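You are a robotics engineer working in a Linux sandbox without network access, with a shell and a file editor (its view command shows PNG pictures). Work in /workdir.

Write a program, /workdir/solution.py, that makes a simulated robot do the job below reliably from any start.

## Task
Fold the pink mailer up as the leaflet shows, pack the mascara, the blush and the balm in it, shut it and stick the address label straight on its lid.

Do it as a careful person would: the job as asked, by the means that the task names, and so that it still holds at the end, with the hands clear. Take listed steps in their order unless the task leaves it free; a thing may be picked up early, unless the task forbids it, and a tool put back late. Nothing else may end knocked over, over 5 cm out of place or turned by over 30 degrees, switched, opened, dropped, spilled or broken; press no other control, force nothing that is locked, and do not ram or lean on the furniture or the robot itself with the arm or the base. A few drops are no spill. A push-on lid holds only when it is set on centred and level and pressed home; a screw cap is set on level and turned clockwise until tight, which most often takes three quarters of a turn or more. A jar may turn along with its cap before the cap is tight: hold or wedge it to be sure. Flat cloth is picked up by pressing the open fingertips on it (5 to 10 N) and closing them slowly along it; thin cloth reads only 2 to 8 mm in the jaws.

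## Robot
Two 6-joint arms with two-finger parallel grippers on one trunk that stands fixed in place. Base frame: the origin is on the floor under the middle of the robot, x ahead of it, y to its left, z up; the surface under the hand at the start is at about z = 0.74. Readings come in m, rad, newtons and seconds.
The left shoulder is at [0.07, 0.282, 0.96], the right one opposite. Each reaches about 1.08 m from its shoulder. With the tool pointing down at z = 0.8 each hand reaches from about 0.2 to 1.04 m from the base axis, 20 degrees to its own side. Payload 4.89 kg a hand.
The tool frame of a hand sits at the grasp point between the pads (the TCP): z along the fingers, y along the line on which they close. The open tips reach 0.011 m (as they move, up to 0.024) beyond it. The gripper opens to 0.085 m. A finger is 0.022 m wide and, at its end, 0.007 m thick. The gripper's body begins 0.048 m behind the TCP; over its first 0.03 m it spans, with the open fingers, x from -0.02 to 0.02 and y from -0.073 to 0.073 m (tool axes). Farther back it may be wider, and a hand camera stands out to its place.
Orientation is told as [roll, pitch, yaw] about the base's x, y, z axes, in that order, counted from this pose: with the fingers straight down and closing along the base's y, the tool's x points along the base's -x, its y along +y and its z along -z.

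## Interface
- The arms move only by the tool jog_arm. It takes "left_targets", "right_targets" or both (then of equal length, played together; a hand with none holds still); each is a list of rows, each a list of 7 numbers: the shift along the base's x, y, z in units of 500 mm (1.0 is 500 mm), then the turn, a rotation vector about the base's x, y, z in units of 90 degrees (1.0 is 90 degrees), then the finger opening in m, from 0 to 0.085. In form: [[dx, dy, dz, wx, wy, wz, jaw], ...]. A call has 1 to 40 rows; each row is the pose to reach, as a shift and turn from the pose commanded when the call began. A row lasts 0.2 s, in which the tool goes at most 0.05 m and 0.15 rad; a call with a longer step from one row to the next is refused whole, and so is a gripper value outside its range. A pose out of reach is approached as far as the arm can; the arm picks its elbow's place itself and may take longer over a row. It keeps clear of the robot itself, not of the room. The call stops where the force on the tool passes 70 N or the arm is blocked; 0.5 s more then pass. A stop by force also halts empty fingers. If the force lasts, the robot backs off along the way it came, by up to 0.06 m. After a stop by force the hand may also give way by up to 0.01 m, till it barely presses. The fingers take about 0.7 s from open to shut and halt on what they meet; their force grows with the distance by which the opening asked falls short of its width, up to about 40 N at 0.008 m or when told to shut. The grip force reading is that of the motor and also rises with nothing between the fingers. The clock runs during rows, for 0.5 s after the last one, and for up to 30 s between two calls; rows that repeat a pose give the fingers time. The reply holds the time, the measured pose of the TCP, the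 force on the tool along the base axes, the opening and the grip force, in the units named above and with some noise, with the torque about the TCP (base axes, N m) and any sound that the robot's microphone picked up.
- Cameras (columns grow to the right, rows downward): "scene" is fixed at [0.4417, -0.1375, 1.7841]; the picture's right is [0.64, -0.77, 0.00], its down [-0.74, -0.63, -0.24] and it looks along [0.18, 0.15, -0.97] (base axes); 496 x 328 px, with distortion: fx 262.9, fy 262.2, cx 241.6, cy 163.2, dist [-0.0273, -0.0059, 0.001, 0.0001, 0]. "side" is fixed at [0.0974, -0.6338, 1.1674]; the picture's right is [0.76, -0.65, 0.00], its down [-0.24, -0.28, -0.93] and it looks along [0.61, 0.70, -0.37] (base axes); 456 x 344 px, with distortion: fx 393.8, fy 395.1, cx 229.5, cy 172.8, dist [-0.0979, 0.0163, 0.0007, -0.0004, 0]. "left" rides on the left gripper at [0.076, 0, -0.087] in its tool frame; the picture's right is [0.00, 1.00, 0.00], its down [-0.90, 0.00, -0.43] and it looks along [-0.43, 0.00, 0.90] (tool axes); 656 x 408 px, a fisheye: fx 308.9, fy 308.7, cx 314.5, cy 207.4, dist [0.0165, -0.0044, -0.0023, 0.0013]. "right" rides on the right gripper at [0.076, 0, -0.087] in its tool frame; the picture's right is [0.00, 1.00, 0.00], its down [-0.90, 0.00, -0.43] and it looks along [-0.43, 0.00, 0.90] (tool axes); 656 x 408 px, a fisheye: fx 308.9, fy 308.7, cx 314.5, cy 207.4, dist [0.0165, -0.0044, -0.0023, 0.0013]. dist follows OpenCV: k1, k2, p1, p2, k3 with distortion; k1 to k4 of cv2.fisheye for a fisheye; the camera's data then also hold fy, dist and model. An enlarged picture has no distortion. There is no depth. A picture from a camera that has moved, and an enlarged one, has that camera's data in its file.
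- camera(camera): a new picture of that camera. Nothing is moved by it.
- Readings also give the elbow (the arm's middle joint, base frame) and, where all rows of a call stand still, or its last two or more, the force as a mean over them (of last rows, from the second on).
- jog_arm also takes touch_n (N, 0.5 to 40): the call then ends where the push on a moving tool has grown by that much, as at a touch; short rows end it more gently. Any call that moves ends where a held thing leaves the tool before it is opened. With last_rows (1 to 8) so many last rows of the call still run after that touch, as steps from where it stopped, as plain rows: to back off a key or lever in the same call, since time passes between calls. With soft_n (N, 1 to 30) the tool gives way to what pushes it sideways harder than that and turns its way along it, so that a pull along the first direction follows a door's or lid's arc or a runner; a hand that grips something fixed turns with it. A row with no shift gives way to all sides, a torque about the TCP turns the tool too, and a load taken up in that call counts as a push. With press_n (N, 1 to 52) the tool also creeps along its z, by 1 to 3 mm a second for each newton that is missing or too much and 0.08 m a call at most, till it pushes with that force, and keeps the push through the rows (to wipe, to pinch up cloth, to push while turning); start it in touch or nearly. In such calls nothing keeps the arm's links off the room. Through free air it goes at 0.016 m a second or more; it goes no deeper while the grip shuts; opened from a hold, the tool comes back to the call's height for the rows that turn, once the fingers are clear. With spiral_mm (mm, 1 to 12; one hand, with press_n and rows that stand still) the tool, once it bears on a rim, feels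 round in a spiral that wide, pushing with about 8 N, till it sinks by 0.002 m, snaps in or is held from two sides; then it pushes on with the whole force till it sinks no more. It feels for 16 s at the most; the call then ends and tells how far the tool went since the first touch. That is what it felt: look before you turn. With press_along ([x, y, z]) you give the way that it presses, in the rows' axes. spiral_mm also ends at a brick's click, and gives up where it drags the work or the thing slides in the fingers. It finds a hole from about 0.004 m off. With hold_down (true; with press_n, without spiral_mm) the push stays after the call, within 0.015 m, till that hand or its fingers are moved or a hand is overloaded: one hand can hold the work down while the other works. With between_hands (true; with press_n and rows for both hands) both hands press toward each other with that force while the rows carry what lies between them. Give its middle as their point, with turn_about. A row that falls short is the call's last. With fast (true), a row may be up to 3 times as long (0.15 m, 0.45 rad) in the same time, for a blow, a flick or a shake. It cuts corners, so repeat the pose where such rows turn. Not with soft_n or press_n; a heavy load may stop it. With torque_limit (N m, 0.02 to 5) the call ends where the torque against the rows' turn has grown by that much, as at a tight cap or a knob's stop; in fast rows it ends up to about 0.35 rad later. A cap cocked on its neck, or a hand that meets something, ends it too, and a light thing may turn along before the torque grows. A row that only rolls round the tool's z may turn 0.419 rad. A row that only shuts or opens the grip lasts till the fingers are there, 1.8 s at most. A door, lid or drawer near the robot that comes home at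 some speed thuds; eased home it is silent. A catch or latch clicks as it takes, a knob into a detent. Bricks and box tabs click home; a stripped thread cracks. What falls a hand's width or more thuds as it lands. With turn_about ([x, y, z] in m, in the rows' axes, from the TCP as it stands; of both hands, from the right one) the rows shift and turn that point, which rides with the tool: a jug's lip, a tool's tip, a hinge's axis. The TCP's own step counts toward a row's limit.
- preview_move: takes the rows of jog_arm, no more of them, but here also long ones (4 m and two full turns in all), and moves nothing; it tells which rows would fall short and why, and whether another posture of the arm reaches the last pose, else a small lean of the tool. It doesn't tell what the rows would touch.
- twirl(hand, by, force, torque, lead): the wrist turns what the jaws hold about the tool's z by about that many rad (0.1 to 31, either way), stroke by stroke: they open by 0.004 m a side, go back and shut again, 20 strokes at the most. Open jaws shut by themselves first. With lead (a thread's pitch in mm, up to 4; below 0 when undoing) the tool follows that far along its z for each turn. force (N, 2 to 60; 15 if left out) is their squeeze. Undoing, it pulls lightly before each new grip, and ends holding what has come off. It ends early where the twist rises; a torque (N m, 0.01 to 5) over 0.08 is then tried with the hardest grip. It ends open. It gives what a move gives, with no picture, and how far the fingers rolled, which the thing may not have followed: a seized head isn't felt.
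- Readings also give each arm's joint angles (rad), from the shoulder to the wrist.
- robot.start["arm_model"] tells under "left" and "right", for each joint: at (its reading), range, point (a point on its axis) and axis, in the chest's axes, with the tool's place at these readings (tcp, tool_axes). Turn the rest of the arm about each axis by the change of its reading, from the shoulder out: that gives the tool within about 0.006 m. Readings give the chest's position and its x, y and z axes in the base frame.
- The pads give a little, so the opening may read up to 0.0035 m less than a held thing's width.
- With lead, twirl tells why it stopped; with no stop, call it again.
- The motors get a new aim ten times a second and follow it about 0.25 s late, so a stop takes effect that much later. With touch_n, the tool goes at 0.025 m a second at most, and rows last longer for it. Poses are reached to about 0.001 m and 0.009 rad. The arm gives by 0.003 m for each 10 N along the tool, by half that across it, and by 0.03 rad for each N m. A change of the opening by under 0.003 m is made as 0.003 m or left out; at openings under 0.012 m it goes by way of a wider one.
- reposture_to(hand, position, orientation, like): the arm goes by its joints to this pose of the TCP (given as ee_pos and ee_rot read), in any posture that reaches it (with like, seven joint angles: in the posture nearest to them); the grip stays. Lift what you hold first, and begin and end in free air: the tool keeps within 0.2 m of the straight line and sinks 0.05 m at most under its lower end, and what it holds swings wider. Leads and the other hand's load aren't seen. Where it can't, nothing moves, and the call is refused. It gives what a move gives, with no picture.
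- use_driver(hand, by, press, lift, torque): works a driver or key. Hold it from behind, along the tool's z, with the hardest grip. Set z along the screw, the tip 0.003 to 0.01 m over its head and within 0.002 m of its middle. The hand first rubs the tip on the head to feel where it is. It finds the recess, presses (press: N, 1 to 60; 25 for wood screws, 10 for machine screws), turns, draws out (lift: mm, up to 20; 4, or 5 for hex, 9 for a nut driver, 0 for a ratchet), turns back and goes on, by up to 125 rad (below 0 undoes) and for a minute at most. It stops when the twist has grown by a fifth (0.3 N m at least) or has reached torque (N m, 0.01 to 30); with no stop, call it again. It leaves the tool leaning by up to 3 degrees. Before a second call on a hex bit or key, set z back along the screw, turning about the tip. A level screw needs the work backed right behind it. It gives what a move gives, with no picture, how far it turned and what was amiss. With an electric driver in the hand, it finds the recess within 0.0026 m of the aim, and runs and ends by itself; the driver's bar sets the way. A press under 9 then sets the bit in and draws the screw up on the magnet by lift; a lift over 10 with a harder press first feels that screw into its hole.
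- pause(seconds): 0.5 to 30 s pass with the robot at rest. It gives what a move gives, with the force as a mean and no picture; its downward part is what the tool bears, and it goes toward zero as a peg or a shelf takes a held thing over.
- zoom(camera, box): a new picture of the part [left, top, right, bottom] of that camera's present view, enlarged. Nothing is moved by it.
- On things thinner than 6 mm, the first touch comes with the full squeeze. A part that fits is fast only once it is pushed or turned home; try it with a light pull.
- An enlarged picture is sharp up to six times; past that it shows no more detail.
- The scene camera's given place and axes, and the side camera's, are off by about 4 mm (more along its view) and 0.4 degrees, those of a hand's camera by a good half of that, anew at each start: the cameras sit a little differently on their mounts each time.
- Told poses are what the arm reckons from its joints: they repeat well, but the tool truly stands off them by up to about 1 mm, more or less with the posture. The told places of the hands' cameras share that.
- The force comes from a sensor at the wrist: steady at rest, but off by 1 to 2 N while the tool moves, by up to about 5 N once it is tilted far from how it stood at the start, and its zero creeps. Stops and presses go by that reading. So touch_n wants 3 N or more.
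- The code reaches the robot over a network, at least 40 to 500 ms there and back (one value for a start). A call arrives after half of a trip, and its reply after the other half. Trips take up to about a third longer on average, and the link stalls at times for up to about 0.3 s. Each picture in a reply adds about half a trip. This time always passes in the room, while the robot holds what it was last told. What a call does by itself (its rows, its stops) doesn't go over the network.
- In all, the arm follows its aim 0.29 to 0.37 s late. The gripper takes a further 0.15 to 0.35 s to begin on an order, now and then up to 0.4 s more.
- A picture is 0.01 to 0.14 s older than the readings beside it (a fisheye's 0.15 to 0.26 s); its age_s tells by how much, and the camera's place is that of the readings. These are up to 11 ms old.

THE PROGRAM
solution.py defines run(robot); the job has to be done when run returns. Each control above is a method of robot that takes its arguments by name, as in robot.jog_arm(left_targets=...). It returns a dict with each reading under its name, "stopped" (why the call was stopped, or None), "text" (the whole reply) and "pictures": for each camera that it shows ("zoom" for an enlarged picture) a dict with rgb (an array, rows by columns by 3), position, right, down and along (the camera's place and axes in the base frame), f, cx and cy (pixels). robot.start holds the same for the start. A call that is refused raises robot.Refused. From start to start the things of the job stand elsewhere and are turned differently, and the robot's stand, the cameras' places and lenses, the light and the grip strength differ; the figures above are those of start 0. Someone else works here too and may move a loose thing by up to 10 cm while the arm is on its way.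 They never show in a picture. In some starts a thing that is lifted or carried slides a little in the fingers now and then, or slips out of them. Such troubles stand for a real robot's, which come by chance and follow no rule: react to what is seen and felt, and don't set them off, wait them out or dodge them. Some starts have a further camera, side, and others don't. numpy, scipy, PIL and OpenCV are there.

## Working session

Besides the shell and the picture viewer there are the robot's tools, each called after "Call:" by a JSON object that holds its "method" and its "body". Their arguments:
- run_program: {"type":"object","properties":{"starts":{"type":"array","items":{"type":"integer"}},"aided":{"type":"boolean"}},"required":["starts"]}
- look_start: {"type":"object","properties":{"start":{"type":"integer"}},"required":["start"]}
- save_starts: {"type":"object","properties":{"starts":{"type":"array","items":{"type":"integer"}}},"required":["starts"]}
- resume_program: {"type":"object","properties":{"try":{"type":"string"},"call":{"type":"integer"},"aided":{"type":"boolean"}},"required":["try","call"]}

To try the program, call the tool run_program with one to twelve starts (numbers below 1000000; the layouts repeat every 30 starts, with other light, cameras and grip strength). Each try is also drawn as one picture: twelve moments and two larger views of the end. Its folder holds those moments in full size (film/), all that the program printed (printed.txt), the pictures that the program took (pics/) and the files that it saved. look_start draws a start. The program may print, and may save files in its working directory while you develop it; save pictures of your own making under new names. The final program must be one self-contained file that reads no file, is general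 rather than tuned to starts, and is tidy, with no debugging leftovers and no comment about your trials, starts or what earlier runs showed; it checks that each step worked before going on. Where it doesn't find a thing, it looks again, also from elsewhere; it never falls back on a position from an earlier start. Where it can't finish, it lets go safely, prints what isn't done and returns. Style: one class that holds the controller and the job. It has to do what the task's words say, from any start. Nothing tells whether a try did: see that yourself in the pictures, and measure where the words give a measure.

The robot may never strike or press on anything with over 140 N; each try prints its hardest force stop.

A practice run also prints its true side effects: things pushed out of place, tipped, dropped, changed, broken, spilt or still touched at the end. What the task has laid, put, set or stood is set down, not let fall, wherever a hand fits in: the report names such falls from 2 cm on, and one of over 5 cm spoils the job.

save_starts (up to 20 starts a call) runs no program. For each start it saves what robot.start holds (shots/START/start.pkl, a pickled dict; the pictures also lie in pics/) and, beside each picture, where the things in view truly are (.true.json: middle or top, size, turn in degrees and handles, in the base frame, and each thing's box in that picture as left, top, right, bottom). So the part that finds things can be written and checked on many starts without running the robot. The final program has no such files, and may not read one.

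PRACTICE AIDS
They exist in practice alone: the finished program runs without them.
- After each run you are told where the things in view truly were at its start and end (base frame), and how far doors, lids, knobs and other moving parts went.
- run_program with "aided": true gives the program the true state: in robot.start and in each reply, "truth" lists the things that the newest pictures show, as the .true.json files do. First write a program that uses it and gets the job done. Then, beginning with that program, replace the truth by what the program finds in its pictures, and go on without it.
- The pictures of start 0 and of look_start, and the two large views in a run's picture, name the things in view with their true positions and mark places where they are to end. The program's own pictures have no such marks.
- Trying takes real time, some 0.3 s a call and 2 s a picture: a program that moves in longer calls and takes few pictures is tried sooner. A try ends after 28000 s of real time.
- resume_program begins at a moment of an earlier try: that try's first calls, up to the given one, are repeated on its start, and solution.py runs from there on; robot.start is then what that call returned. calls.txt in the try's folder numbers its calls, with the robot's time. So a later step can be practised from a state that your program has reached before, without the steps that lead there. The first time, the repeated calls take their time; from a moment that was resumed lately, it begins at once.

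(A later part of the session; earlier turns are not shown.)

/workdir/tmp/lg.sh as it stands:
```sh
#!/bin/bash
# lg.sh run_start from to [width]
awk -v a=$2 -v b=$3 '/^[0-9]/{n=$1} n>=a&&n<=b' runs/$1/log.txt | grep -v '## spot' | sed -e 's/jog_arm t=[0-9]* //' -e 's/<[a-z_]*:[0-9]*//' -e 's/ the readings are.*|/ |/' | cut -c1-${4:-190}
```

Call:
{"method": "run_program", "body": {"starts": [3,8,13,10], "aided": true}}

```text
start 3: the program ran to its end; ended at 555 s after 234 calls; force stops 0; side effects: none; picture: runs/057_start3/film.png
truly, at the start (base frame, m): pink mailer middle [0.634, 0.009, 0.741], turned 116.0 degrees; mascara middle [0.621, 0.385, 0.749], turned 121.0 degrees; pink mailer inside top [0.63, 0.007, 0.743], turned 116.0 degrees; blush middle [0.484, 0.336, 0.748], turned -98.0 degrees; balm middle [0.516, -0.283, 0.748], turned -41.0 degrees; address label middle [0.807, -0.313, 0.815], turned -108.0 degrees; pink mailer left back ear middle [0.606, -0.146, 0.741], turned to 0.0 degrees (shut 90.0, open 0.0); pink mailer left inner wall middle [0.722, -0.176, 0.741], turned to 0.0 degrees (shut 90.0, open 0.0); pink mailer left wall top middle [0.707, -0.145, 0.741], turned to 0.0 degrees (shut 90.0, open 0.0); pink mailer left lid wing middle [0.516, -0.175, 0.741], turned to 0.0 degrees (shut 90.0, open 0.0); pink mailer left outer wall middle [0.692, -0.113, 0.741], turned to 0.0 degrees (shut 90.0, open 0.0); pink mailer back wall middle [0.549, -0.032, 0.741], turned to -0.0 degrees (shut 90.0, open 0.0); label feeder middle [0.841, -0.323, 0.777], turned -108.0 degrees; pink mailer left front ear middle [0.771, -0.067, 0.741], turned to -0.0 degrees (shut 90.0, open 0.0); pink mailer lid middle [0.467, -0.071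, 0.741], turned to -0.0 degrees (shut 90.0, open 0.0); pink mailer right inner wall middle [0.545, 0.193, 0.741], turned to 0.0 degrees (shut 90.0, open 0.0)
truly, at the end (base frame, m): pink mailer middle [0.441, 0.012, 0.741], turned -94.0 degrees; mascara middle [0.621, 0.385, 0.749], turned 121.0 degrees; pink mailer inside top [0.445, 0.011, 0.743], turned -94.0 degrees; blush middle [0.484, 0.336, 0.748], turned -98.0 degrees; balm middle [0.516, -0.283, 0.748], turned -41.0 degrees; address label middle [0.807, -0.313, 0.815], turned -108.0 degrees; label feeder middle [0.841, -0.323, 0.777], turned -108.0 degrees; pink mailer right lid wing middle [0.486, -0.107, 0.864], turned to 1.3 degrees (shut 90.0, open 0.0); pink mailer left lid wing middle [0.476, 0.105, 0.859], turned to 82.6 degrees (shut 90.0, open 0.0); pink mailer tuck flap middle [0.476, 0.01, 0.949], turned to -1.4 degrees (shut 90.0, open 0.0); pink mailer left wall top middle [0.448, 0.13, 0.804], turned to 73.0 degrees (shut 90.0, open 0.0); pink mailer left back ear middle [0.483, 0.11, 0.773], turned to 87.6 degrees (shut 90.0, open 0.0); pink mailer lid middle [0.493, 0.008, 0.863], turned to 14.8 degrees (shut 90.0, open 0.0); pink mailer left inner wall middle [0.446, 0.097, 0.806], turned to 34.2 degrees (shut 90.0, open 0.0); pink mailer left outer wall middle [0.448, 0.124, 0.772], turned to 72.9 degrees (shut 90.0, open 0.0)
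truly, parts that move: pink mailer left back ear turns from 90 (shut) to 0 (open) degrees: 0 at the start, -0.8 to 138.8 on the way, 87.6 at the end; pink mailer left inner wall turns from 90 (shut) to 0 (open) degrees: 0 at the start, 0 to 53.2 on the way, 34.2 at the end; pink mailer left wall top turns from 90 (shut) to 0 (open) degrees: 0 at the start, -0.1 to 98.5 on the way, 73 at the end; pink mailer left lid wing turns from 90 (shut) to 0 (open) degrees: 0 at the start, 0 to 132.7 on the way, 82.6 at the end; pink mailer left outer wall turns from 90 (shut) to 0 (open) degrees: 0 at the start, 0 to 90.4 on the way, 72.9 at the end; pink mailer back wall turns from 90 (shut) to 0 (open) degrees: -0 at the start, -0.5 to 86 on the way, 86 at the end; pink mailer left front ear turns from 90 (shut) to 0 (open) degrees: -0 at the start, -0.9 to 139 on the way, 87.6 at the end; pink mailer lid turns from 90 (shut) to 0 (open) degrees: -0 at the start, -2.8 to 33 on the way, 14.8 at the end
Could not lock the left side wall: the inner wall does not roll in
Giving up (the mailer does not look as expected). Not done: lock the left side wall; crease the tuck flap; pack the blush; pack the mascara; pack the balm; shut the lid; lay the label on the lid; press the label on
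calls 234 t=554 real 879s M441,12,-94 Fwall=87 Bwall=86 lid=15 LFear=88 LBear=88 LLwing=83 LOwall=73 LWtop=73 LIwall=34 RWtop=82 RIwall=98

start 8: the program ran to its end; ended at 747 s after 327 calls; force stops 0; side effects: none; picture: runs/057_start8/film.png
truly, at the start (base frame, m): pink mailer middle [0.785, -0.001, 0.741], turned 154.0 degrees; mascara middle [0.761, 0.312, 0.749], turned -66.0 degrees; pink mailer inside top [0.783, -0.004, 0.743], turned 154.0 degrees; blush middle [0.564, 0.341, 0.748], turned -134.0 degrees; balm middle [0.664, -0.39, 0.748], turned 146.0 degrees; address label middle [0.743, -0.376, 0.815], turned -86.0 degrees; pink mailer tuck flap middle [0.665, -0.245, 0.741], turned to -0.0 degrees (shut 90.0, open 0.0); pink mailer right front ear middle [0.711, 0.138, 0.741], turned to -0.0 degrees (shut 90.0, open 0.0); pink mailer right inner wall middle [0.602, 0.09, 0.741], turned to 0.0 degrees (shut 90.0, open 0.0); label feeder middle [0.778, -0.373, 0.777], turned -86.0 degrees; pink mailer right wall top middle [0.633, 0.074, 0.741], turned to 0.0 degrees (shut 90.0, open 0.0); pink mailer right lid wing middle [0.6, -0.116, 0.741], turned to 0.0 degrees (shut 90.0, open 0.0); pink mailer lid middle [0.704, -0.166, 0.741], turned to -0.0 degrees (shut 90.0, open 0.0); pink mailer right outer wall middle [0.664, 0.059, 0.741], turned to 0.0 degrees (shut 90.0, open 0.0); pink mailer left lid wing middle [0.807, -0.218, 0.741], turned to 0.0 degrees (shut 90.0, open 0.0); pink mailer front wall middle [0.826, 0.083, 0.741], turned to 0.0 degrees (shut 90.0, open 0.0)
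truly, at the end (base frame, m): pink mailer middle [0.636, 0.019, 0.741], turned -90.0 degrees; mascara middle [0.637, 0.079, 0.752], turned 1.0 degrees; pink mailer inside top [0.64, 0.019, 0.743], turned -90.0 degrees; blush middle [0.639, 0.022, 0.751], turned -180.0 degrees; balm middle [0.616, -0.037, 0.751], turned 140.0 degrees; address label middle [0.635, 0.019, 0.804], turned -90.0 degrees; pink mailer lid middle [0.637, 0.019, 0.802], turned to 91.5 degrees (shut 90.0, open 0.0); pink mailer left wall top middle [0.636, 0.119, 0.804], turned to 92.1 degrees (shut 90.0, open 0.0); pink mailer left lid wing middle [0.636, 0.111, 0.779], turned to 89.0 degrees (shut 90.0, open 0.0); pink mailer front wall middle [0.574, 0.018, 0.773], turned to 89.3 degrees (shut 90.0, open 0.0); pink mailer tuck flap middle [0.578, 0.018, 0.772], turned to 88.1 degrees (shut 90.0, open 0.0); pink mailer right wall top middle [0.637, -0.082, 0.805], turned to 89.7 degrees (shut 90.0, open 0.0); pink mailer left front ear middle [0.601, 0.118, 0.772], turned to 89.5 degrees (shut 90.0, open 0.0); pink mailer left inner wall middle [0.636, 0.115, 0.773], turned to 87.2 degrees (shut 90.0, open 0.0); pink mailer left outer wall middle [0.636, 0.122, 0.773], turned to 89.6 degrees (shut 90.0, open 0.0); pink mailer left back ear middle [0.669, 0.119, 0.771], turned to 89.5 degrees (shut 90.0, open 0.0)
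truly, parts that move: pink mailer tuck flap turns from 90 (shut) to 0 (open) degrees: -0 at the start, -0.5 to 126.9 on the way, 88.1 at the end; pink mailer right front ear turns from 90 (shut) to 0 (open) degrees: -0 at the start, -0.2 to 137.8 on the way, 89.5 at the end; pink mailer right inner wall turns from 90 (shut) to 0 (open) degrees: 0 at the start, 0 to 109.4 on the way, 89.6 at the end; pink mailer right wall top turns from 90 (shut) to 0 (open) degrees: 0 at the start, 0 to 97.6 on the way, 89.7 at the end; pink mailer right lid wing turns from 90 (shut) to 0 (open) degrees: 0 at the start, 0 to 99.8 on the way, 89 at the end; pink mailer lid turns from 90 (shut) to 0 (open) degrees: -0 at the start, -50.4 to 91.5 on the way, 91.5 at the end; pink mailer right outer wall turns from 90 (shut) to 0 (open) degrees: 0 at the start, 0 to 101.1 on the way, 89.6 at the end; pink mailer left lid wing turns from 90 (shut) to 0 (open) degrees: 0 at the start, 0 to 99.5 on the way, 89 at the end
calls 327 t=747 real 1225s M636,19,-90 Tflap=88 LWtop=92 LIwall=87

start 13: the program ran to its end; ended at 473 s after 210 calls; force stops 0; side effects: none; picture: runs/057_start13/film.png
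truly, at the start (base frame, m): pink mailer middle [0.546, 0.097, 0.741], turned -108.0 degrees; mascara middle [0.74, 0.313, 0.749], turned 124.0 degrees; pink mailer inside top [0.55, 0.096, 0.743], turned -108.0 degrees; blush middle [0.475, 0.353, 0.748], turned 41.0 degrees; balm middle [0.487, -0.218, 0.748], turned -38.0 degrees; address label middle [0.58, -0.31, 0.815], turned -70.0 degrees; pink mailer left inner wall middle [0.61, 0.291, 0.741], turned to 0.0 degrees (shut 90.0, open 0.0); pink mailer left wall top middle [0.599, 0.258, 0.741], turned to 0.0 degrees (shut 90.0, open 0.0); pink mailer left outer wall middle [0.588, 0.225, 0.741], turned to 0.0 degrees (shut 90.0, open 0.0); label feeder middle [0.613, -0.298, 0.777], turned -70.0 degrees; pink mailer left back ear middle [0.673, 0.19, 0.741], turned to 0.0 degrees (shut 90.0, open 0.0); pink mailer right inner wall middle [0.483, -0.097, 0.741], turned to 0.0 degrees (shut 90.0, open 0.0); pink mailer right wall top middle [0.494, -0.065, 0.741], turned to 0.0 degrees (shut 90.0, open 0.0); pink mailer right back ear middle [0.594, -0.053, 0.741], turned to 0.0 degrees (shut 90.0, open 0.0); pink mailer right outer wall middle [0.504, -0.031, 0.741], turned to 0.0 degrees (shut 90.0, open 0.0); pink mailer left front ear middle [0.499, 0.247, 0.741], turned to -0.0 degrees (shut 90.0, open 0.0)
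truly, at the end (base frame, m): pink mailer middle [0.441, 0.04, 0.741], turned -97.0 degrees; mascara middle [0.74, 0.313, 0.749], turned 124.0 degrees; pink mailer inside top [0.445, 0.04, 0.743], turned -97.0 degrees; blush middle [0.475, 0.353, 0.748], turned 41.0 degrees; balm middle [0.47, -0.23, 0.748], turned -38.0 degrees; address label middle [0.58, -0.31, 0.815], turned -70.0 degrees; label feeder middle [0.613, -0.298, 0.777], turned -70.0 degrees; pink mailer left lid wing middle [0.48, 0.128, 0.859], turned to 90.1 degrees (shut 90.0, open 0.0); pink mailer tuck flap middle [0.475, 0.036, 0.949], turned to -1.4 degrees (shut 90.0, open 0.0); pink mailer right lid wing middle [0.479, -0.08, 0.864], turned to 1.3 degrees (shut 90.0, open 0.0); pink mailer left wall top middle [0.454, 0.154, 0.805], turned to 71.7 degrees (shut 90.0, open 0.0); pink mailer left back ear middle [0.488, 0.136, 0.773], turned to 88.1 degrees (shut 90.0, open 0.0); pink mailer lid middle [0.493, 0.034, 0.863], turned to 15.0 degrees (shut 90.0, open 0.0); pink mailer left inner wall middle [0.45, 0.12, 0.805], turned to 34.3 degrees (shut 90.0, open 0.0); pink mailer left outer wall middle [0.454, 0.15, 0.772], turned to 76.8 degrees (shut 90.0, open 0.0)
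truly, parts that move: pink mailer left inner wall turns from 90 (shut) to 0 (open) degrees: 0 at the start, 0 to 52.7 on the way, 34.3 at the end; pink mailer left wall top turns from 90 (shut) to 0 (open) degrees: 0 at the start, -0.1 to 94.4 on the way, 71.7 at the end; pink mailer left outer wall turns from 90 (shut) to 0 (open) degrees: 0 at the start, 0 to 90.4 on the way, 76.8 at the end; pink mailer left back ear turns from 90 (shut) to 0 (open) degrees: 0 at the start, -0.9 to 138.2 on the way, 88.1 at the end; pink mailer right inner wall turns from 90 (shut) to 0 (open) degrees: 0 at the start, 0 to 109.6 on the way, 86.9 at the end; pink mailer right wall top turns from 90 (shut) to 0 (open) degrees: 0 at the start, -0.1 to 94.9 on the way, 92.5 at the end; pink mailer right back ear turns from 90 (shut) to 0 (open) degrees: 0 at the start, -1 to 133.6 on the way, 89.5 at the end; pink mailer right outer wall turns from 90 (shut) to 0 (open) degrees: 0 at the start, 0 to 101.6 on the way, 89.6 at the end
Could not lock the left side wall: the inner wall does not roll in
Giving up (the mailer does not look as expected). Not done: lock the left side wall; crease the tuck flap; pack the blush; pack the mascara; pack the balm; shut the lid; lay the label on the lid; press the label on
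calls 210 t=472 real 713s M441,40,-97 Fwall=87 Bwall=86 lid=15 LFear=88 LBear=88 LOwall=77 LWtop=72 LIwall=34 RWtop=92 RIwall=87

start 10: the program ran to its end; ended at 705 s after 328 calls; force stops 0; side effects: none; picture: runs/057_start10/film.png
truly, at the start (base frame, m): pink mailer middle [0.586, 0.014, 0.741], turned -116.0 degrees; mascara middle [0.818, 0.243, 0.749], turned -50.0 degrees; pink mailer inside top [0.59, 0.012, 0.743], turned -116.0 degrees; blush middle [0.672, 0.367, 0.748], turned 123.0 degrees; balm middle [0.546, -0.381, 0.748], turned -7.0 degrees; address label middle [0.67, -0.381, 0.815], turned -101.0 degrees; label feeder middle [0.704, -0.388, 0.777], turned -101.0 degrees; pink mailer right back ear middle [0.614, -0.14, 0.741], turned to 0.0 degrees (shut 90.0, open 0.0); pink mailer right inner wall middle [0.498, -0.17, 0.741], turned to 0.0 degrees (shut 90.0, open 0.0); pink mailer right lid wing middle [0.704, -0.17, 0.741], turned to 0.0 degrees (shut 90.0, open 0.0); pink mailer left inner wall middle [0.674, 0.198, 0.741], turned to 0.0 degrees (shut 90.0, open 0.0); pink mailer left front ear middle [0.558, 0.169, 0.741], turned to -0.0 degrees (shut 90.0, open 0.0); pink mailer right wall top middle [0.513, -0.139, 0.741], turned to 0.0 degrees (shut 90.0, open 0.0); pink mailer left wall top middle [0.659, 0.167, 0.741], turned to 0.0 degrees (shut 90.0, open 0.0); pink mailer right outer wall middle [0.528, -0.108, 0.741], turned to 0.0 degrees (shut 90.0, open 0.0); pink mailer left outer wall middle [0.644, 0.136, 0.741], turned to 0.0 degrees (shut 90.0, open 0.0)
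truly, at the end (base frame, m): pink mailer middle [0.636, 0.019, 0.741], turned -90.0 degrees; mascara middle [0.64, 0.079, 0.752], turned 0.0 degrees; pink mailer inside top [0.64, 0.019, 0.743], turned -90.0 degrees; blush middle [0.643, 0.025, 0.751], turned 177.0 degrees; balm middle [0.619, -0.037, 0.751], turned 7.0 degrees; address label middle [0.636, 0.018, 0.804], turned -91.0 degrees; pink mailer lid middle [0.637, 0.019, 0.802], turned to 91.5 degrees (shut 90.0, open 0.0); pink mailer left wall top middle [0.637, 0.119, 0.804], turned to 92.2 degrees (shut 90.0, open 0.0); pink mailer left lid wing middle [0.638, 0.111, 0.779], turned to 89.0 degrees (shut 90.0, open 0.0); pink mailer front wall middle [0.574, 0.019, 0.773], turned to 89.3 degrees (shut 90.0, open 0.0); pink mailer tuck flap middle [0.578, 0.019, 0.772], turned to 88.1 degrees (shut 90.0, open 0.0); pink mailer right wall top middle [0.636, -0.081, 0.805], turned to 84.5 degrees (shut 90.0, open 0.0); pink mailer left inner wall middle [0.637, 0.115, 0.773], turned to 87.1 degrees (shut 90.0, open 0.0); pink mailer left front ear middle [0.603, 0.119, 0.772], turned to 89.5 degrees (shut 90.0, open 0.0); pink mailer left outer wall middle [0.637, 0.123, 0.773], turned to 89.6 degrees (shut 90.0, open 0.0); pink mailer back wall middle [0.697, 0.019, 0.773], turned to 90.7 degrees (shut 90.0, open 0.0)
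truly, parts that move: pink mailer right back ear turns from 90 (shut) to 0 (open) degrees: 0 at the start, -1 to 135.5 on the way, 89.6 at the end; pink mailer right inner wall turns from 90 (shut) to 0 (open) degrees: 0 at the start, 0 to 108.3 on the way, 94.8 at the end; pink mailer right lid wing turns from 90 (shut) to 0 (open) degrees: 0 at the start, 0 to 99.5 on the way, 89 at the end; pink mailer left inner wall turns from 90 (shut) to 0 (open) degrees: 0 at the start, 0 to 109.2 on the way, 87.1 at the end; pink mailer left front ear turns from 90 (shut) to 0 (open) degrees: -0 at the start, -0.9 to 141.5 on the way, 89.5 at the end; pink mailer right wall top turns from 90 (shut) to 0 (open) degrees: 0 at the start, -0.2 to 84.6 on the way, 84.5 at the end; pink mailer left wall top turns from 90 (shut) to 0 (open) degrees: 0 at the start, -0.1 to 99.3 on the way, 92.2 at the end; pink mailer right outer wall turns from 90 (shut) to 0 (open) degrees: 0 at the start, 0 to 101.2 on the way, 89.6 at the end
calls 328 t=705 real 1132s M636,19,-90 Tflap=88 LWtop=92 LIwall=87 RWtop=84 RIwall=95
```

```bash
cd /workdir
for s in 3 13; do n=$(grep 'STEP lock the right' runs/057_start$s/log.txt | head -1| awk '{print $NF}'); tmp/lg.sh 057_start$s $n 300 330 | grep -E 'seat|STEP|look sh|lock_side|upright' | sed -e 's/[LR][FB]ear=[0-9]* //g' -e 's/[LR][FB]ear [0-9/]* //g' -e 's/ g[0-9]*//g' -e 's/ STOP.*|/ STOP |/' | cut -c1-190 | tail -n +$((s==3?8:16)) | head -$((s==3?30:14)); echo; done
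```

```text
186 lock_side:898 L[-101,1,49] F[-1,1,5] w26.2 R[79,-22,36] F[0,0,2] w50.5 | M420,20,-90 Fwall=61 Bwall=56 LLwing=21 LOwall=35 RWtop=69 RIwall=57
187 lock_side:898 L[-101,1,50] F[-1,0,4] w26.2 R[85,-27,17] F[0,0,1] w36.1 STOP | M420,22,-90 Fwall=61 Bwall=56 LLwing=21 LOwall=35 RIwall=60
188 lock_side:898 L[-100,1,50] F[0,0,4] w25.8 R[91,-28,12] F[-3,0,4] w26.2 | M420,20,-90 Fwall=61 Bwall=56 LLwing=21 LOwall=35 RWtop=96 RIwall=65
189 lock_side:898 L[-100,1,51] F[0,-1,6] w25.8 R[101,-28,13] F[2,-1,2] w12.2 | M420,17,-90 Fwall=61 Bwall=56 LLwing=21 LOwall=31 RWtop=70 RIwall=108
191 seat_tabs:914 L[104,30,86] F[5,0,4] w0.0 R[100,-28,14] F[0,0,3] w9.1 | M420,20,-90 Fwall=87 Bwall=84 LLwing=21 LOwall=31 RWtop=70 RIwall=110
192 seat_tabs:916 L[104,30,71] F[4,-1,18] w0.0 | M420,20,-90 Fwall=87 Bwall=83 LLwing=21 LOwall=31 RWtop=71 RIwall=109
194 seat_tabs:919 L[-150,-20,187] F[1,0,1] w0.0 | M420,20,-90 Fwall=84 Bwall=84 LLwing=22 LOwall=31 RWtop=76 RIwall=104
195 seat_tabs:920 R[99,-10,85] F[0,-1,0] w0.0 | M420,20,-90 Fwall=84 Bwall=84 LLwing=22 LOwall=31 RWtop=76 RIwall=104
196 seat_tabs:922 R[99,-10,73] F[0,0,1] w0.0 | M420,20,-90 Fwall=84 Bwall=84 LLwing=22 LOwall=31 RWtop=76 RIwall=104
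197 seat_tabs:923 R[98,-10,67] F[0,0,3] w0.0 STOP | M420,20,-90 Fwall=86 Bwall=86 LLwing=22 LOwall=31 RWtop=82 RIwall=98
198 seat_tabs:924 R[100,-10,84] F[0,0,0] w0.0 | M420,20,-90 Fwall=86 Bwall=86 LLwing=22 LOwall=31 RWtop=82 RIwall=98
## look share 0.87 at [420.6, 20.3, 269.4] err 0.6,0.3,-0.6 Fwall 86/86 Bwall 85/86 LLwing 21/22 LOwall 24/31 RWtop 90/82 RIwall 90/98
## STEP lock the left side wall call 202
206 lock_side:890 L[-91,-15,79] F[-1,0,3] w65.4 R[31,-4,6] F[4,-4,26] w0.0 | M421,20,-91 Fwall=87 Bwall=86 LLwing=22 LWtop=55 LIwall=14 RWtop=82 RIwall=98
208 lock_side:893 R[31,-6,112] F[1,-1,0] w0.0 | M421,13,-91 Fwall=87 Bwall=86 lid=-3 LLwing=133 LWtop=66 LIwall=10 RWtop=82 RIwall=98
209 lock_side:898 L[-78,-21,43] F[1,-3,17] w51.3 | M426,7,-90 tilt16 Fwall=87 Bwall=86 lid=33 LLwing=84 LWtop=97 LIwall=51 RWtop=82 RIwall=98
## look share 0.51 at [451.2, 10.4, 266.8] err 10.2,-1.6,0.8 Fwall 78/87 Bwall 96/86 lid 0/15 LLwing 30/83 LOwall 90/73 LWtop 90/73 LIwall 90/34 RWtop 90/82 RIwall 90/98
## look share 0.49 at [438.8, 17.2, 85.9] err -2.2,5.2,179.9 Fwall 75/87 Bwall 93/86 lid 0/15 LLwing 26/83 LOwall 73/73 LWtop 90/73 LIwall 90/34 RWtop 90/82 RIwall 90/98
## look share 0.26 at [446.2, 16.7, 88.4] err 5.2,4.7,-177.6 Fwall 71/87 Bwall 91/86 lid 0/15 LLwing 20/83 LOwall 84/73 LWtop 58/73 LIwall 90/34 RWtop 90/82 RIwall 90/98

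173 seat_tabs:923 R[98,-10,66] F[0,0,3] w0.0 STOP | M422,51,-92 Fwall=87 Bwall=86 LLwing=35 LOwall=34 RWtop=92 RIwall=87
174 seat_tabs:924 R[100,-11,85] F[0,-1,0] w0.0 | M422,51,-92 Fwall=87 Bwall=86 LLwing=35 LOwall=34 RWtop=92 RIwall=87
## look share 0.89 at [421.5, 50.7, -92.4] err -0.5,-0.3,-0.4 Fwall 87/87 Bwall 85/86 LLwing 35/35 LOwall 28/34
## STEP lock the left side wall call 178
182 lock_side:890 L[-91,-14,79] F[-1,-1,3] w66.1 R[31,-4,7] F[3,-3,25] w0.0 | M424,51,-93 Fwall=87 Bwall=86 LLwing=35 LWtop=52 LIwall=14 RWtop=92 RIwall=87
184 lock_side:893 L[-91,-14,79] F[-1,1,3] w66.1 R[31,-5,112] F[0,-1,0] w0.0 | M424,51,-93 Fwall=87 Bwall=86 lid=-3 LLwing=161 LWtop=54 LIwall=13 RWtop=92 RIwall=87
185 lock_side:898 L[-78,-20,41] F[0,-4,15] w52.0 | M426,40,-93 tilt17 Fwall=87 Bwall=86 lid=34 LLwing=92 LWtop=94 LIwall=52 RWtop=92 RIwall=87
## look share 0.50 at [442.0, 38.4, -96.1] err 1.0,-1.6,0.9 Fwall 86/87 Bwall 91/86 lid 0/15 LLwing 48/90 LOwall 90/77 LWtop 90/72 LIwall 90/34
## look share 0.41 at [441.0, 52.8, 83.4] err -0.0,12.8,-179.6 Fwall 70/87 Bwall 89/86 lid 0/15 LLwing 31/90 LOwall 67/77 LWtop 90/72 LIwall 90/34
## look share 0.45 at [439.5, 41.2, 83.5] err -1.5,1.2,-179.5 Fwall 71/87 Bwall 90/86 lid 0/15 LLwing 35/90 LOwall 77/77 LWtop 90/72 LIwall 90/34
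```

```bash
cd /workdir && wc -l src/*.py && cat src/a_head.py src/b_motion.py && cat tmp/build.py tmp/dev.py
```

```text
  151 src/a_head.py
  137 src/b_motion.py
  295 src/c_vision.py
  132 src/d_layout.py
  211 src/e_fold.py
  208 src/f_close.py
 1134 total
"""Fold a mailer box, pack three cosmetics in it, shut it and stick the address label on its lid.

Lengths are in mm and angles in degrees. A place is (x, y, bearing) on the table, in the base frame.
Points of a thing are given in its own frame, with z counted from the table top. The mailer's frame
sits in the middle of its base, with X to its right and Y toward its lid.
"""
import re
from contextlib import suppress
from functools import partial

import cv2
import numpy as np
from scipy.optimize import least_squares
from scipy.spatial import cKDTree
from scipy.spatial.transform import Rotation

X, Y, Z = np.eye(3)
DOWN = np.diag([-1.0, 1.0, -1.0])
SIDE = {"left": -1, "right": 1}
OTHER = {"left": "right", "right": "left"}
OUTWARD = {"left": 180, "right": 0}

TABLE_TOP = 740
FACING = -90  # bearing of a thing whose front faces the robot
HIGH = 290  # fingertips at this height clear the upright lid
WORK_Y = range(20, 111, 10)  # the mailer is worked on as far from the wall as the label feeder allows
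FRONT_DEPTH = 100  # with the base this far behind the table's edge, the front wall juts out
SIDES_DEPTH = 18  # with the base here, the front corners of both side flaps jut out
EARS_X = 475  # nearer than this, an arm that reaches for a front ear meets the robot
PACK_X = 640  # far enough out for the hands to lean toward the robot
STROKE = 60  # how far two hands can turn the flat mailer in one go
GRIP_HEIGHT = 7
EAR_REST = 55
HANDOVER = 37  # the arms that pinch the wings can follow the lid this far
TRIES = 3
PIVOT = np.array([0, 50, 0])  # middle of the flat mailer
LID_HINGE = np.array([0, 61.5, 64.7])
LID_LENGTH = 119
LID_TOP = 66

# Length, width, height, and the spot (X, Y) in the mailer; packed in this order.
ITEMS = {"blush": (66, 44, 17, (-4, 8)), "mascara": (95, 32, 18, (-55, 4)), "balm": (44, 44, 16, (54, -14))}
LABEL_SIZE = (91, 96)
FEEDER_SIZE = (120, 118)
FEEDER_TOP = 75
FEEDER_BEHIND_LABEL = 34.5
BEARINGS = {"mailer": range(-180, 180, 5), "label": range(-150, -29, 5), "balm": [FACING]}


def sin(degrees):
    return np.sin(np.radians(degrees))


def cos(degrees):
    return np.cos(np.radians(degrees))


def wrap(degrees, period=360):
    return (degrees + period / 2) % period - period / 2


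def turn(axis, degrees):
    return Rotation.from_rotvec(np.radians(degrees) * np.asarray(axis, float)).as_matrix()


def heading(degrees):
    return np.array([cos(degrees), sin(degrees), 0])


def forward(degrees):
    """Direction tipped from straight up toward the mailer's front."""
    return np.array([0, -sin(degrees), cos(degrees)])


def to_base(place, points):
    return np.asarray(points, float) @ turn(Z, place[2]).T + [place[0], place[1], TABLE_TOP]


def to_local(place, points):
    return (np.asarray(points, float) - [place[0], place[1], TABLE_TOP]) @ turn(Z, place[2])


def outline(corners, z=0.0):
    """Points every few mm round a level polygon."""
    corners = np.array([(x, y, z) for x, y in corners])
    sides = zip(corners, np.roll(corners, -1, axis=0))
    return np.vstack([np.linspace(a, b, int(np.linalg.norm(b - a) / 4) + 1, endpoint=False) for a, b in sides])


def rectangle(size, z=0.0, y=0.0):
    return outline(np.array([(-1, -1), (1, -1), (1, 1), (-1, 1)]) * size / 2 + (0, y), z)


def mailer_panels():
    """Name -> (parent, point on the hinge, direction away from the hinge, outline) of the flat mailer."""
    def across(half):
        return half + [(-x, y) for x, y in half[::-1]]

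    def along(half):
        return half + [(x, -y) for x, y in half[::-1]]

    ear = [(99.5, 64.5), (157, 64.5), (157, 106), (133, 120), (99.5, 122)]
    wing = [(93 + w, 127 + w * w / 55) for w in np.linspace(0, 53, 8)] + [(146, 219), (93, 237)]
    tuck_corner = [(67.5 + 20 * cos(a), 281.5 + 20 * sin(a)) for a in range(0, 91, 15)]
    front = [(2, -113), (8, -116), (11, -124), (100, -124), (100, -61.5)]
    inner = [(173, 58), (234, 56), (234, 43), (237, 41), (237, 23), (234, 21)]
    panels = {
        "base": (None, 0, Y, across([(103, -61.5), (103, 61.5)])),
        "front wall": ("base", 61.5, -Y, across(front)),
        "back wall": ("base", 61.5, Y, across([(100, 61.5), (100, 125)])),
        "lid": ("back wall", 125, Y, across([(93, 125), (93, 244)])),
        "tuck flap": ("lid", 244, Y, across([(87.5, 244)] + tuck_corner)),
    }
    for side, sign in SIDE.items():
        for name, parent, hinge, corners in (
                ("front ear", "front wall", 99.5, [(x, -y) for x, y in ear]),
                ("back ear", "back wall", 99.5, ear),
                ("lid wing", "lid", 93, wing),
                ("outer wall", "base", 103, along([(103, 63), (166.5, 63)])),
                ("wall top", f"{side} outer wall", 166.5, along([(166.5, 61), (173, 59)])),
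                ("inner wall", f"{side} wall top", 173, along(inner))):
            panels[f"{side} {name}"] = (parent, hinge, sign * X, [(sign * x, y) for x, y in corners])
    return {name: (parent, hinge * away + 1.2 * Z, away, outline(corners, 1.2))
            for name, (parent, hinge, away, corners) in panels.items()}


PANELS = mailer_panels()
FLAT = np.vstack([rim for *_, rim in PANELS.values()])[::3]
# The parts of the feeder's black top that show to the left of the label, to its right and behind it.
FEEDER_RIMS = [rectangle((6, 100), y=35) - 53 * X, rectangle((6, 100), y=35) + 53 * X, rectangle((110, 34), y=71)]


class MailerJob:
    """Controller and job. A step that goes wrong raises RuntimeError; the caller looks and tries again."""

    def __init__(self, robot):
        self.robot = robot
        self.reply = robot.start
        self.aim = {hand: self.measured(hand) for hand in SIDE}
        self.jaw = {hand: min(85, self.width(hand)) for hand in SIDE}
        self.clicks = 0
        self.mounts = {camera: np.zeros(6) for camera in ("scene", "left", "right")}
        self.places = {}
        self.folds = dict.fromkeys(PANELS, 0.0)
        self.unchecked = []
        self.last_look = (None, [])
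        self.table_edge = None
        self.work_y = WORK_Y[0]
        self.twist = 0
        self.smoothed = False

    # ------------------------------------------------------------------ moving

    def measured(self, hand):
        axes = Rotation.from_euler("xyz", self.reply[f"{hand}_ee_rot"]).as_matrix() @ DOWN
        return np.array(self.reply[f"{hand}_ee_pos"]) * 1000, axes

    def width(self, hand):
        return self.reply[f"{hand}_gripper_width"] * 1000

    def load(self, hand):
        """Force with which the hand presses down."""
        return self.reply[f"{hand}_wrist_force"][2]

    @staticmethod
    def overhang(jaw):
        """How far the fingertips reach beyond the grasp point at this opening."""
        return np.interp(jaw or 0, [0, 15, 30, 50, 70, 85], [24, 24.3, 23.3, 21, 16.2, 11])

    def fingertip(self, hand):
        position, axes = self.measured(hand)
        return to_local(self.places["mailer"], position + axes[:, 2] * self.overhang(self.width(hand)))

    def oriented(self, tip, wrist, camera, jaw=None, place=None):
        """Pose with the fingertips at tip, and the wrist and the camera in the given directions."""
        place = self.places["mailer"] if place is None else place
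        camera = camera - wrist * (camera @ wrist)
        camera = camera / np.linalg.norm(camera)
        axes = turn(Z, place[2]) @ np.column_stack([camera, np.cross(camera, wrist), -wrist])
        return to_base(place, tip) - axes[:, 2] * self.overhang(jaw), axes, jaw

    def pose(self, tip, cam=-90, lean=(0, 0), jaw=None, place=None):
        """Pose of an upright hand with its camera at bearing cam, then leant (toward bearing, by degrees)."""
        tilt = turn(heading(lean[0] + 90), lean[1])
        return self.oriented(tip, tilt @ Z, tilt @ heading(cam), jaw, place)

    def raised(self, hand, by, jaw=None):
        position, axes = self.aim[hand]
        return position + by * Z, axes, jaw

    def rows(self, paths, step, swing):
        """Cut the hands' lists of poses into rows that keep in step with each other."""
        rows = {hand: [(*self.aim[hand], self.jaw[hand])] for hand in paths}
        for index in range(max(map(len, paths.values()))):
            legs = {}
            for hand, path in paths.items():
                position, axes, jaw = path[min(index, len(path) - 1)]
                start, start_axes, start_jaw = rows[hand][-1]
                spin = Rotation.from_matrix(axes @ start_axes.T).as_rotvec()
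                legs[hand] = position - start, spin, start_jaw if jaw is None else jaw
            count = int(np.ceil(max(max(np.linalg.norm(shift) / step, np.linalg.norm(spin) / swing, 1)
                                    for shift, spin, _ in legs.values())))
            for hand, (shift, spin, jaw) in legs.items():
                start, start_axes, _ = rows[hand][-1]
                rows[hand] += [(start + shift * t, Rotation.from_rotvec(spin * t).as_matrix() @ start_axes, jaw)
                               for t in np.arange(1, count + 1) / count]
        return {hand: poses[1:] for hand, poses in rows.items()}

    def targets(self, hand, rows):
        start, start_axes = self.aim[hand]
        return [[*((position - start) / 500).tolist(),
                 *(Rotation.from_matrix(axes @ start_axes.T).as_rotvec() / (np.pi / 2)).tolist(),
                 float(jaw) / 1000] for position, axes, jaw in rows]

    def move(self, paths, step=40, swing=0.13, rest=0, carrying=False, **options):
        """Take each hand through a pose or a list of poses. Tells whether a touch ended the move."""
        paths = {hand: path if isinstance(path, list) else [path] for hand, path in paths.items()}
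        rows = {hand: poses + poses[-1:] * rest for hand, poses in self.rows(paths, step, swing).items()}
        done, total = 0, max(map(len, rows.values()))
        while done < total:
            part = {hand: poses[done:done + 40] for hand, poses in rows.items()}
            targets = {f"{hand}_targets": self.targets(hand, poses) for hand, poses in part.items()}
            self.reply = self.robot.jog_arm(**targets, **options)
            self.clicks += "".join(re.findall(r"heard:.*", self.reply["text"])).count("click")
            stopped = self.reply["stopped"]
            misses = [self.settle(hand, poses[-1], stopped or "press_n" in options)
                      for hand, poses in part.items()]
            if not stopped:
                if max(misses) > 22:
                    raise RuntimeError("a pose was out of reach")
                done += 40
            elif "left the tool" in stopped and not carrying:
                # Fingers that only push a flap are taken for holding it.
                done += max(1, int(re.search(r"row (\d+)", stopped).group(1)) - 1)
            elif "touch_n" in options and "changed" in stopped:
                return True
            else:
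                raise RuntimeError(stopped)
        return False

    def settle(self, hand, pose, interrupted):
        """Note where the hand is aimed after a call, and tell by how much it missed the pose."""
        position, axes, self.jaw[hand] = pose
        miss = np.linalg.norm(self.measured(hand)[0] - position)
        free = np.linalg.norm(self.reply[f"{hand}_wrist_force"]) < 2.5
        adrift = interrupted or miss > 22 or (free and miss > 1.6)
        self.aim[hand] = self.measured(hand) if adrift else (position, axes)
        return miss

    def grip(self, hands, jaw, rest=2):
        self.move({hand: self.raised(hand, 0, jaw) for hand in hands}, rest=rest)

    def hold_down(self, hand, x, y, lean, cam=-90):
        """Pin the card to the table with shut fingertips; the push stays on until let_go."""
        spots = [self.pose((x, y, z), cam, lean, jaw=0) for z in (HIGH, 8 + 5.4 * sin(lean[1]))]
        self.move({hand: spots}, rest=1)
        self.move({hand: self.raised(hand, 0)}, rest=6, press_n=25, press_along=[0, 0, -1], hold_down=True)
        if self.load(hand) < 12 or not -3 < self.fingertip(hand)[2] < 11:
            raise RuntimeError("the card is not pinned to the table")

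    def let_go(self, hand):
        self.move({hand: self.raised(hand, 45)}, rest=1)
        self.aim[hand] = self.measured(hand)

    def rise(self, hands=tuple(SIDE)):
        """Lift the hands straight up, clear of everything on the table."""
        gaps = {hand: TABLE_TOP + HIGH - self.aim[hand][0][2] for hand in hands}
        paths = {hand: self.raised(hand, gap) for hand, gap in gaps.items() if gap > 30}
        if paths:
            self.move(paths)

    def make_way(self):
        """Take both hands high up to the sides of the work place, with their cameras toward the robot."""
        place = (max(500, self.places["mailer"][0]), self.work_y, FACING)
        self.rise()
        self.move({hand: self.pose((sign * 240, 0, HIGH), place=place) for hand, sign in SIDE.items()})

    def back_off(self):
        """Draw both hands out along their fingers after a mishap, the one that holds the work last."""
        for hand in sorted(SIDE, key=self.load):
            position, axes = self.aim[hand]
            if position[2] < TABLE_TOP + HIGH - 30:
                if self.width(hand) > 1.5:
                    self.grip([hand], min(85, self.width(hand) + 14))
                self.move({hand: (position - 70 * axes[:, 2], axes, None)}, step=15, rest=1)
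                self.aim[hand] = self.measured(hand)
        self.rise()

"""build.py final | dev [LAST] | resume RUN CALL [LAST]"""
import sys,glob,pickle
src=''.join(open(f).read() for f in sorted(glob.glob('/workdir/src/*.py')))
a=sys.argv[1:]
if a[0]!='final':
    state,first,last,call=None,'','',0
    if a[0]=='resume':
        d=glob.glob(f'/workdir/runs/{int(a[1]):03d}_*')[0]; call=int(a[2]); state=open(f'{d}/state_{call}.pkl','rb').read(); first=pickle.loads(state)[0]; last=a[3] if len(a)>3 else ''
        print(d,first)
    elif len(a)>1: last=a[1]
    src+=f"\nSTATE={state!r}\nFIRST={first!r}\nLAST={last!r}\nCALL0={call}\n"+open('/workdir/tmp/dev.py').read()
compile(src,'s','exec'); open('/workdir/solution.py','w').write(src)


# ======================= DEV ONLY =======================
import pickle, time, traceback
class Spy:
    def __init__(s, robot): s.r=robot; s.start=robot.start; s.Refused=robot.Refused; s.n=CALL0; s.truth={}; s.log=open('log.txt','w'); s.job=None
    def __getattr__(s, name):
        f=getattr(s.r,name)
        def call(**k):
            s.n+=1
            r=f(**k)
            for t in r.get('truth') or []: s.truth[t['name']]=t
            j=s.job; t=f"{s.n} {name} t={r.get('t',0):.0f} "+"<".join([fr.name+":"+str(fr.lineno) for fr in traceback.extract_stack()[-2:-6:-1] if fr.name not in("move","achieve","run","act")][:2])
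            if name=='jog_arm' and 'mailer' in j.places:
                old,j.reply=j.reply,r
                for h in SIDE:
                    if h+'_targets' in k or np.linalg.norm(r[h+'_wrist_force'])>3: t+=f" {h[0].upper()}{np.round(j.fingertip(h)).astype(int).tolist()} F{np.round(np.array(r[h+'_wrist_force'])@turn(Z,j.places['mailer'][2])).astype(int).tolist()} w{j.width(h):.1f} g{r[h+'_grasp_force']:.0f}".replace(', ',',')
                j.reply=old
                if r['stopped']: t+=' STOP '+r['stopped'][:110]
                t+=' '.join(re.findall(r'heard:.*',r['text']))
                if 'short' in r['text']: t+=' '+' '.join(l[:150] for l in r['text'].split('\n') if 'short' in l)
                t+=' | '+s.folds()
            if name!='camera': s.log.write(t+'\n'); s.log.flush()
            return r
        return call
    def folds(s):
        o=[]; m=s.truth.get('pink mailer')
        if m: o.append(f"M{m['centre'][0]*1000:.0f},{m['centre'][1]*1000:.0f},{m['yaw']:.0f}"+(f" tilt{m['tilt']}" if m['tilt'] else ''))
        for p in PANELS:
            t=s.truth.get('pink mailer '+p)
            if t and 'now' in t and abs(t['now'])>2 and abs(t['now']-90)>1.5: o.append(f"{short(p)}={t['now']:.0f}")
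        return ' '.join(o)
def short(p): return ''.join(w[0] for w in p.split()[:-1]).upper()+p.split()[-1][:4]
class Dev(MailerJob):
    def say(s,*a): s.robot.log.write('## '+' '.join(map(str,a))+'\n')
    def state(s): return {k:getattr(s,k) for k in vars(s) if k not in('robot','reply','last_look')}
    def fit_mailer(s,pictures,panels):
        share=super().fit_mailer(pictures,panels); T=s.robot.truth; p=s.places['mailer']; m=T.get('pink mailer')
        o=f"look share {share:.2f} at {np.round(p,1).tolist()}"
        if m: o+=f" err {p[0]-m['centre'][0]*1000:.1f},{p[1]-m['centre'][1]*1000:.1f},{wrap(p[2]-m['yaw']):.1f}"
        for n in PANELS:
            tr=T.get('pink mailer '+n,{}).get('now')
            if n in panels or (tr is not None and abs(tr-s.folds[n])>6): o+=f" {short(n)} {s.folds[n]:.0f}"+(f"/{tr:.0f}" if tr is not None else '')
        s.say(o); return share
    def locate(s,name):
        h=super().locate(name); t=s.robot.truth.get({'label':'address label'}.get(name,name)); p=s.places[name]
        s.say('locate',name,np.round(p,1),*([f"err {p[0]-t['centre'][0]*1000:.1f},{p[1]-t['centre'][1]*1000:.1f},{wrap(p[2]-t['yaw'],90):.1f}"] if t else [])); return h
    def spot(s,name,pictures):
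        p,sc=super().spot(name,pictures); s.say('spot',name,p,round(float(sc),2)); return p,sc
    def measure(s,name,place,pictures):
        p,sh=super().measure(name,place,pictures); s.say('measure',name,np.round(p-place,1),round(sh,2)); return p,sh
    def calibrate(s,p):
        g=super().calibrate(p); s.say('calib',g,{k:np.round(v,2).tolist() for k,v in s.mounts.items()}); return g
    def survey(s):
        super().survey(); s.say('edge',s.table_edge,'work_y',s.work_y)
    def plan(s):
        steps=super().plan(); names=[t for t,*_ in steps]
        a=[i for i,t in enumerate(names) if FIRST in t][0]; b=[i for i,t in enumerate(names) if LAST in t][-1]
        return steps[a:b+1]
    def achieve(s,title,action,done):
        def act():
            s.say('STEP',title,'call',s.robot.n); pickle.dump((title,s.state()),open(f'state_{s.robot.n}.pkl','wb')); action()
        super().achieve(title,act,done)
def run(robot):
    spy=Spy(robot); j=spy.job=Dev(spy); t0=time.time()
    if STATE: vars(j).update(pickle.loads(STATE)[1])
    j.run()
    print(f"calls {spy.n} t={j.reply['t']:.0f} real {time.time()-t0:.0f}s",spy.folds())
```

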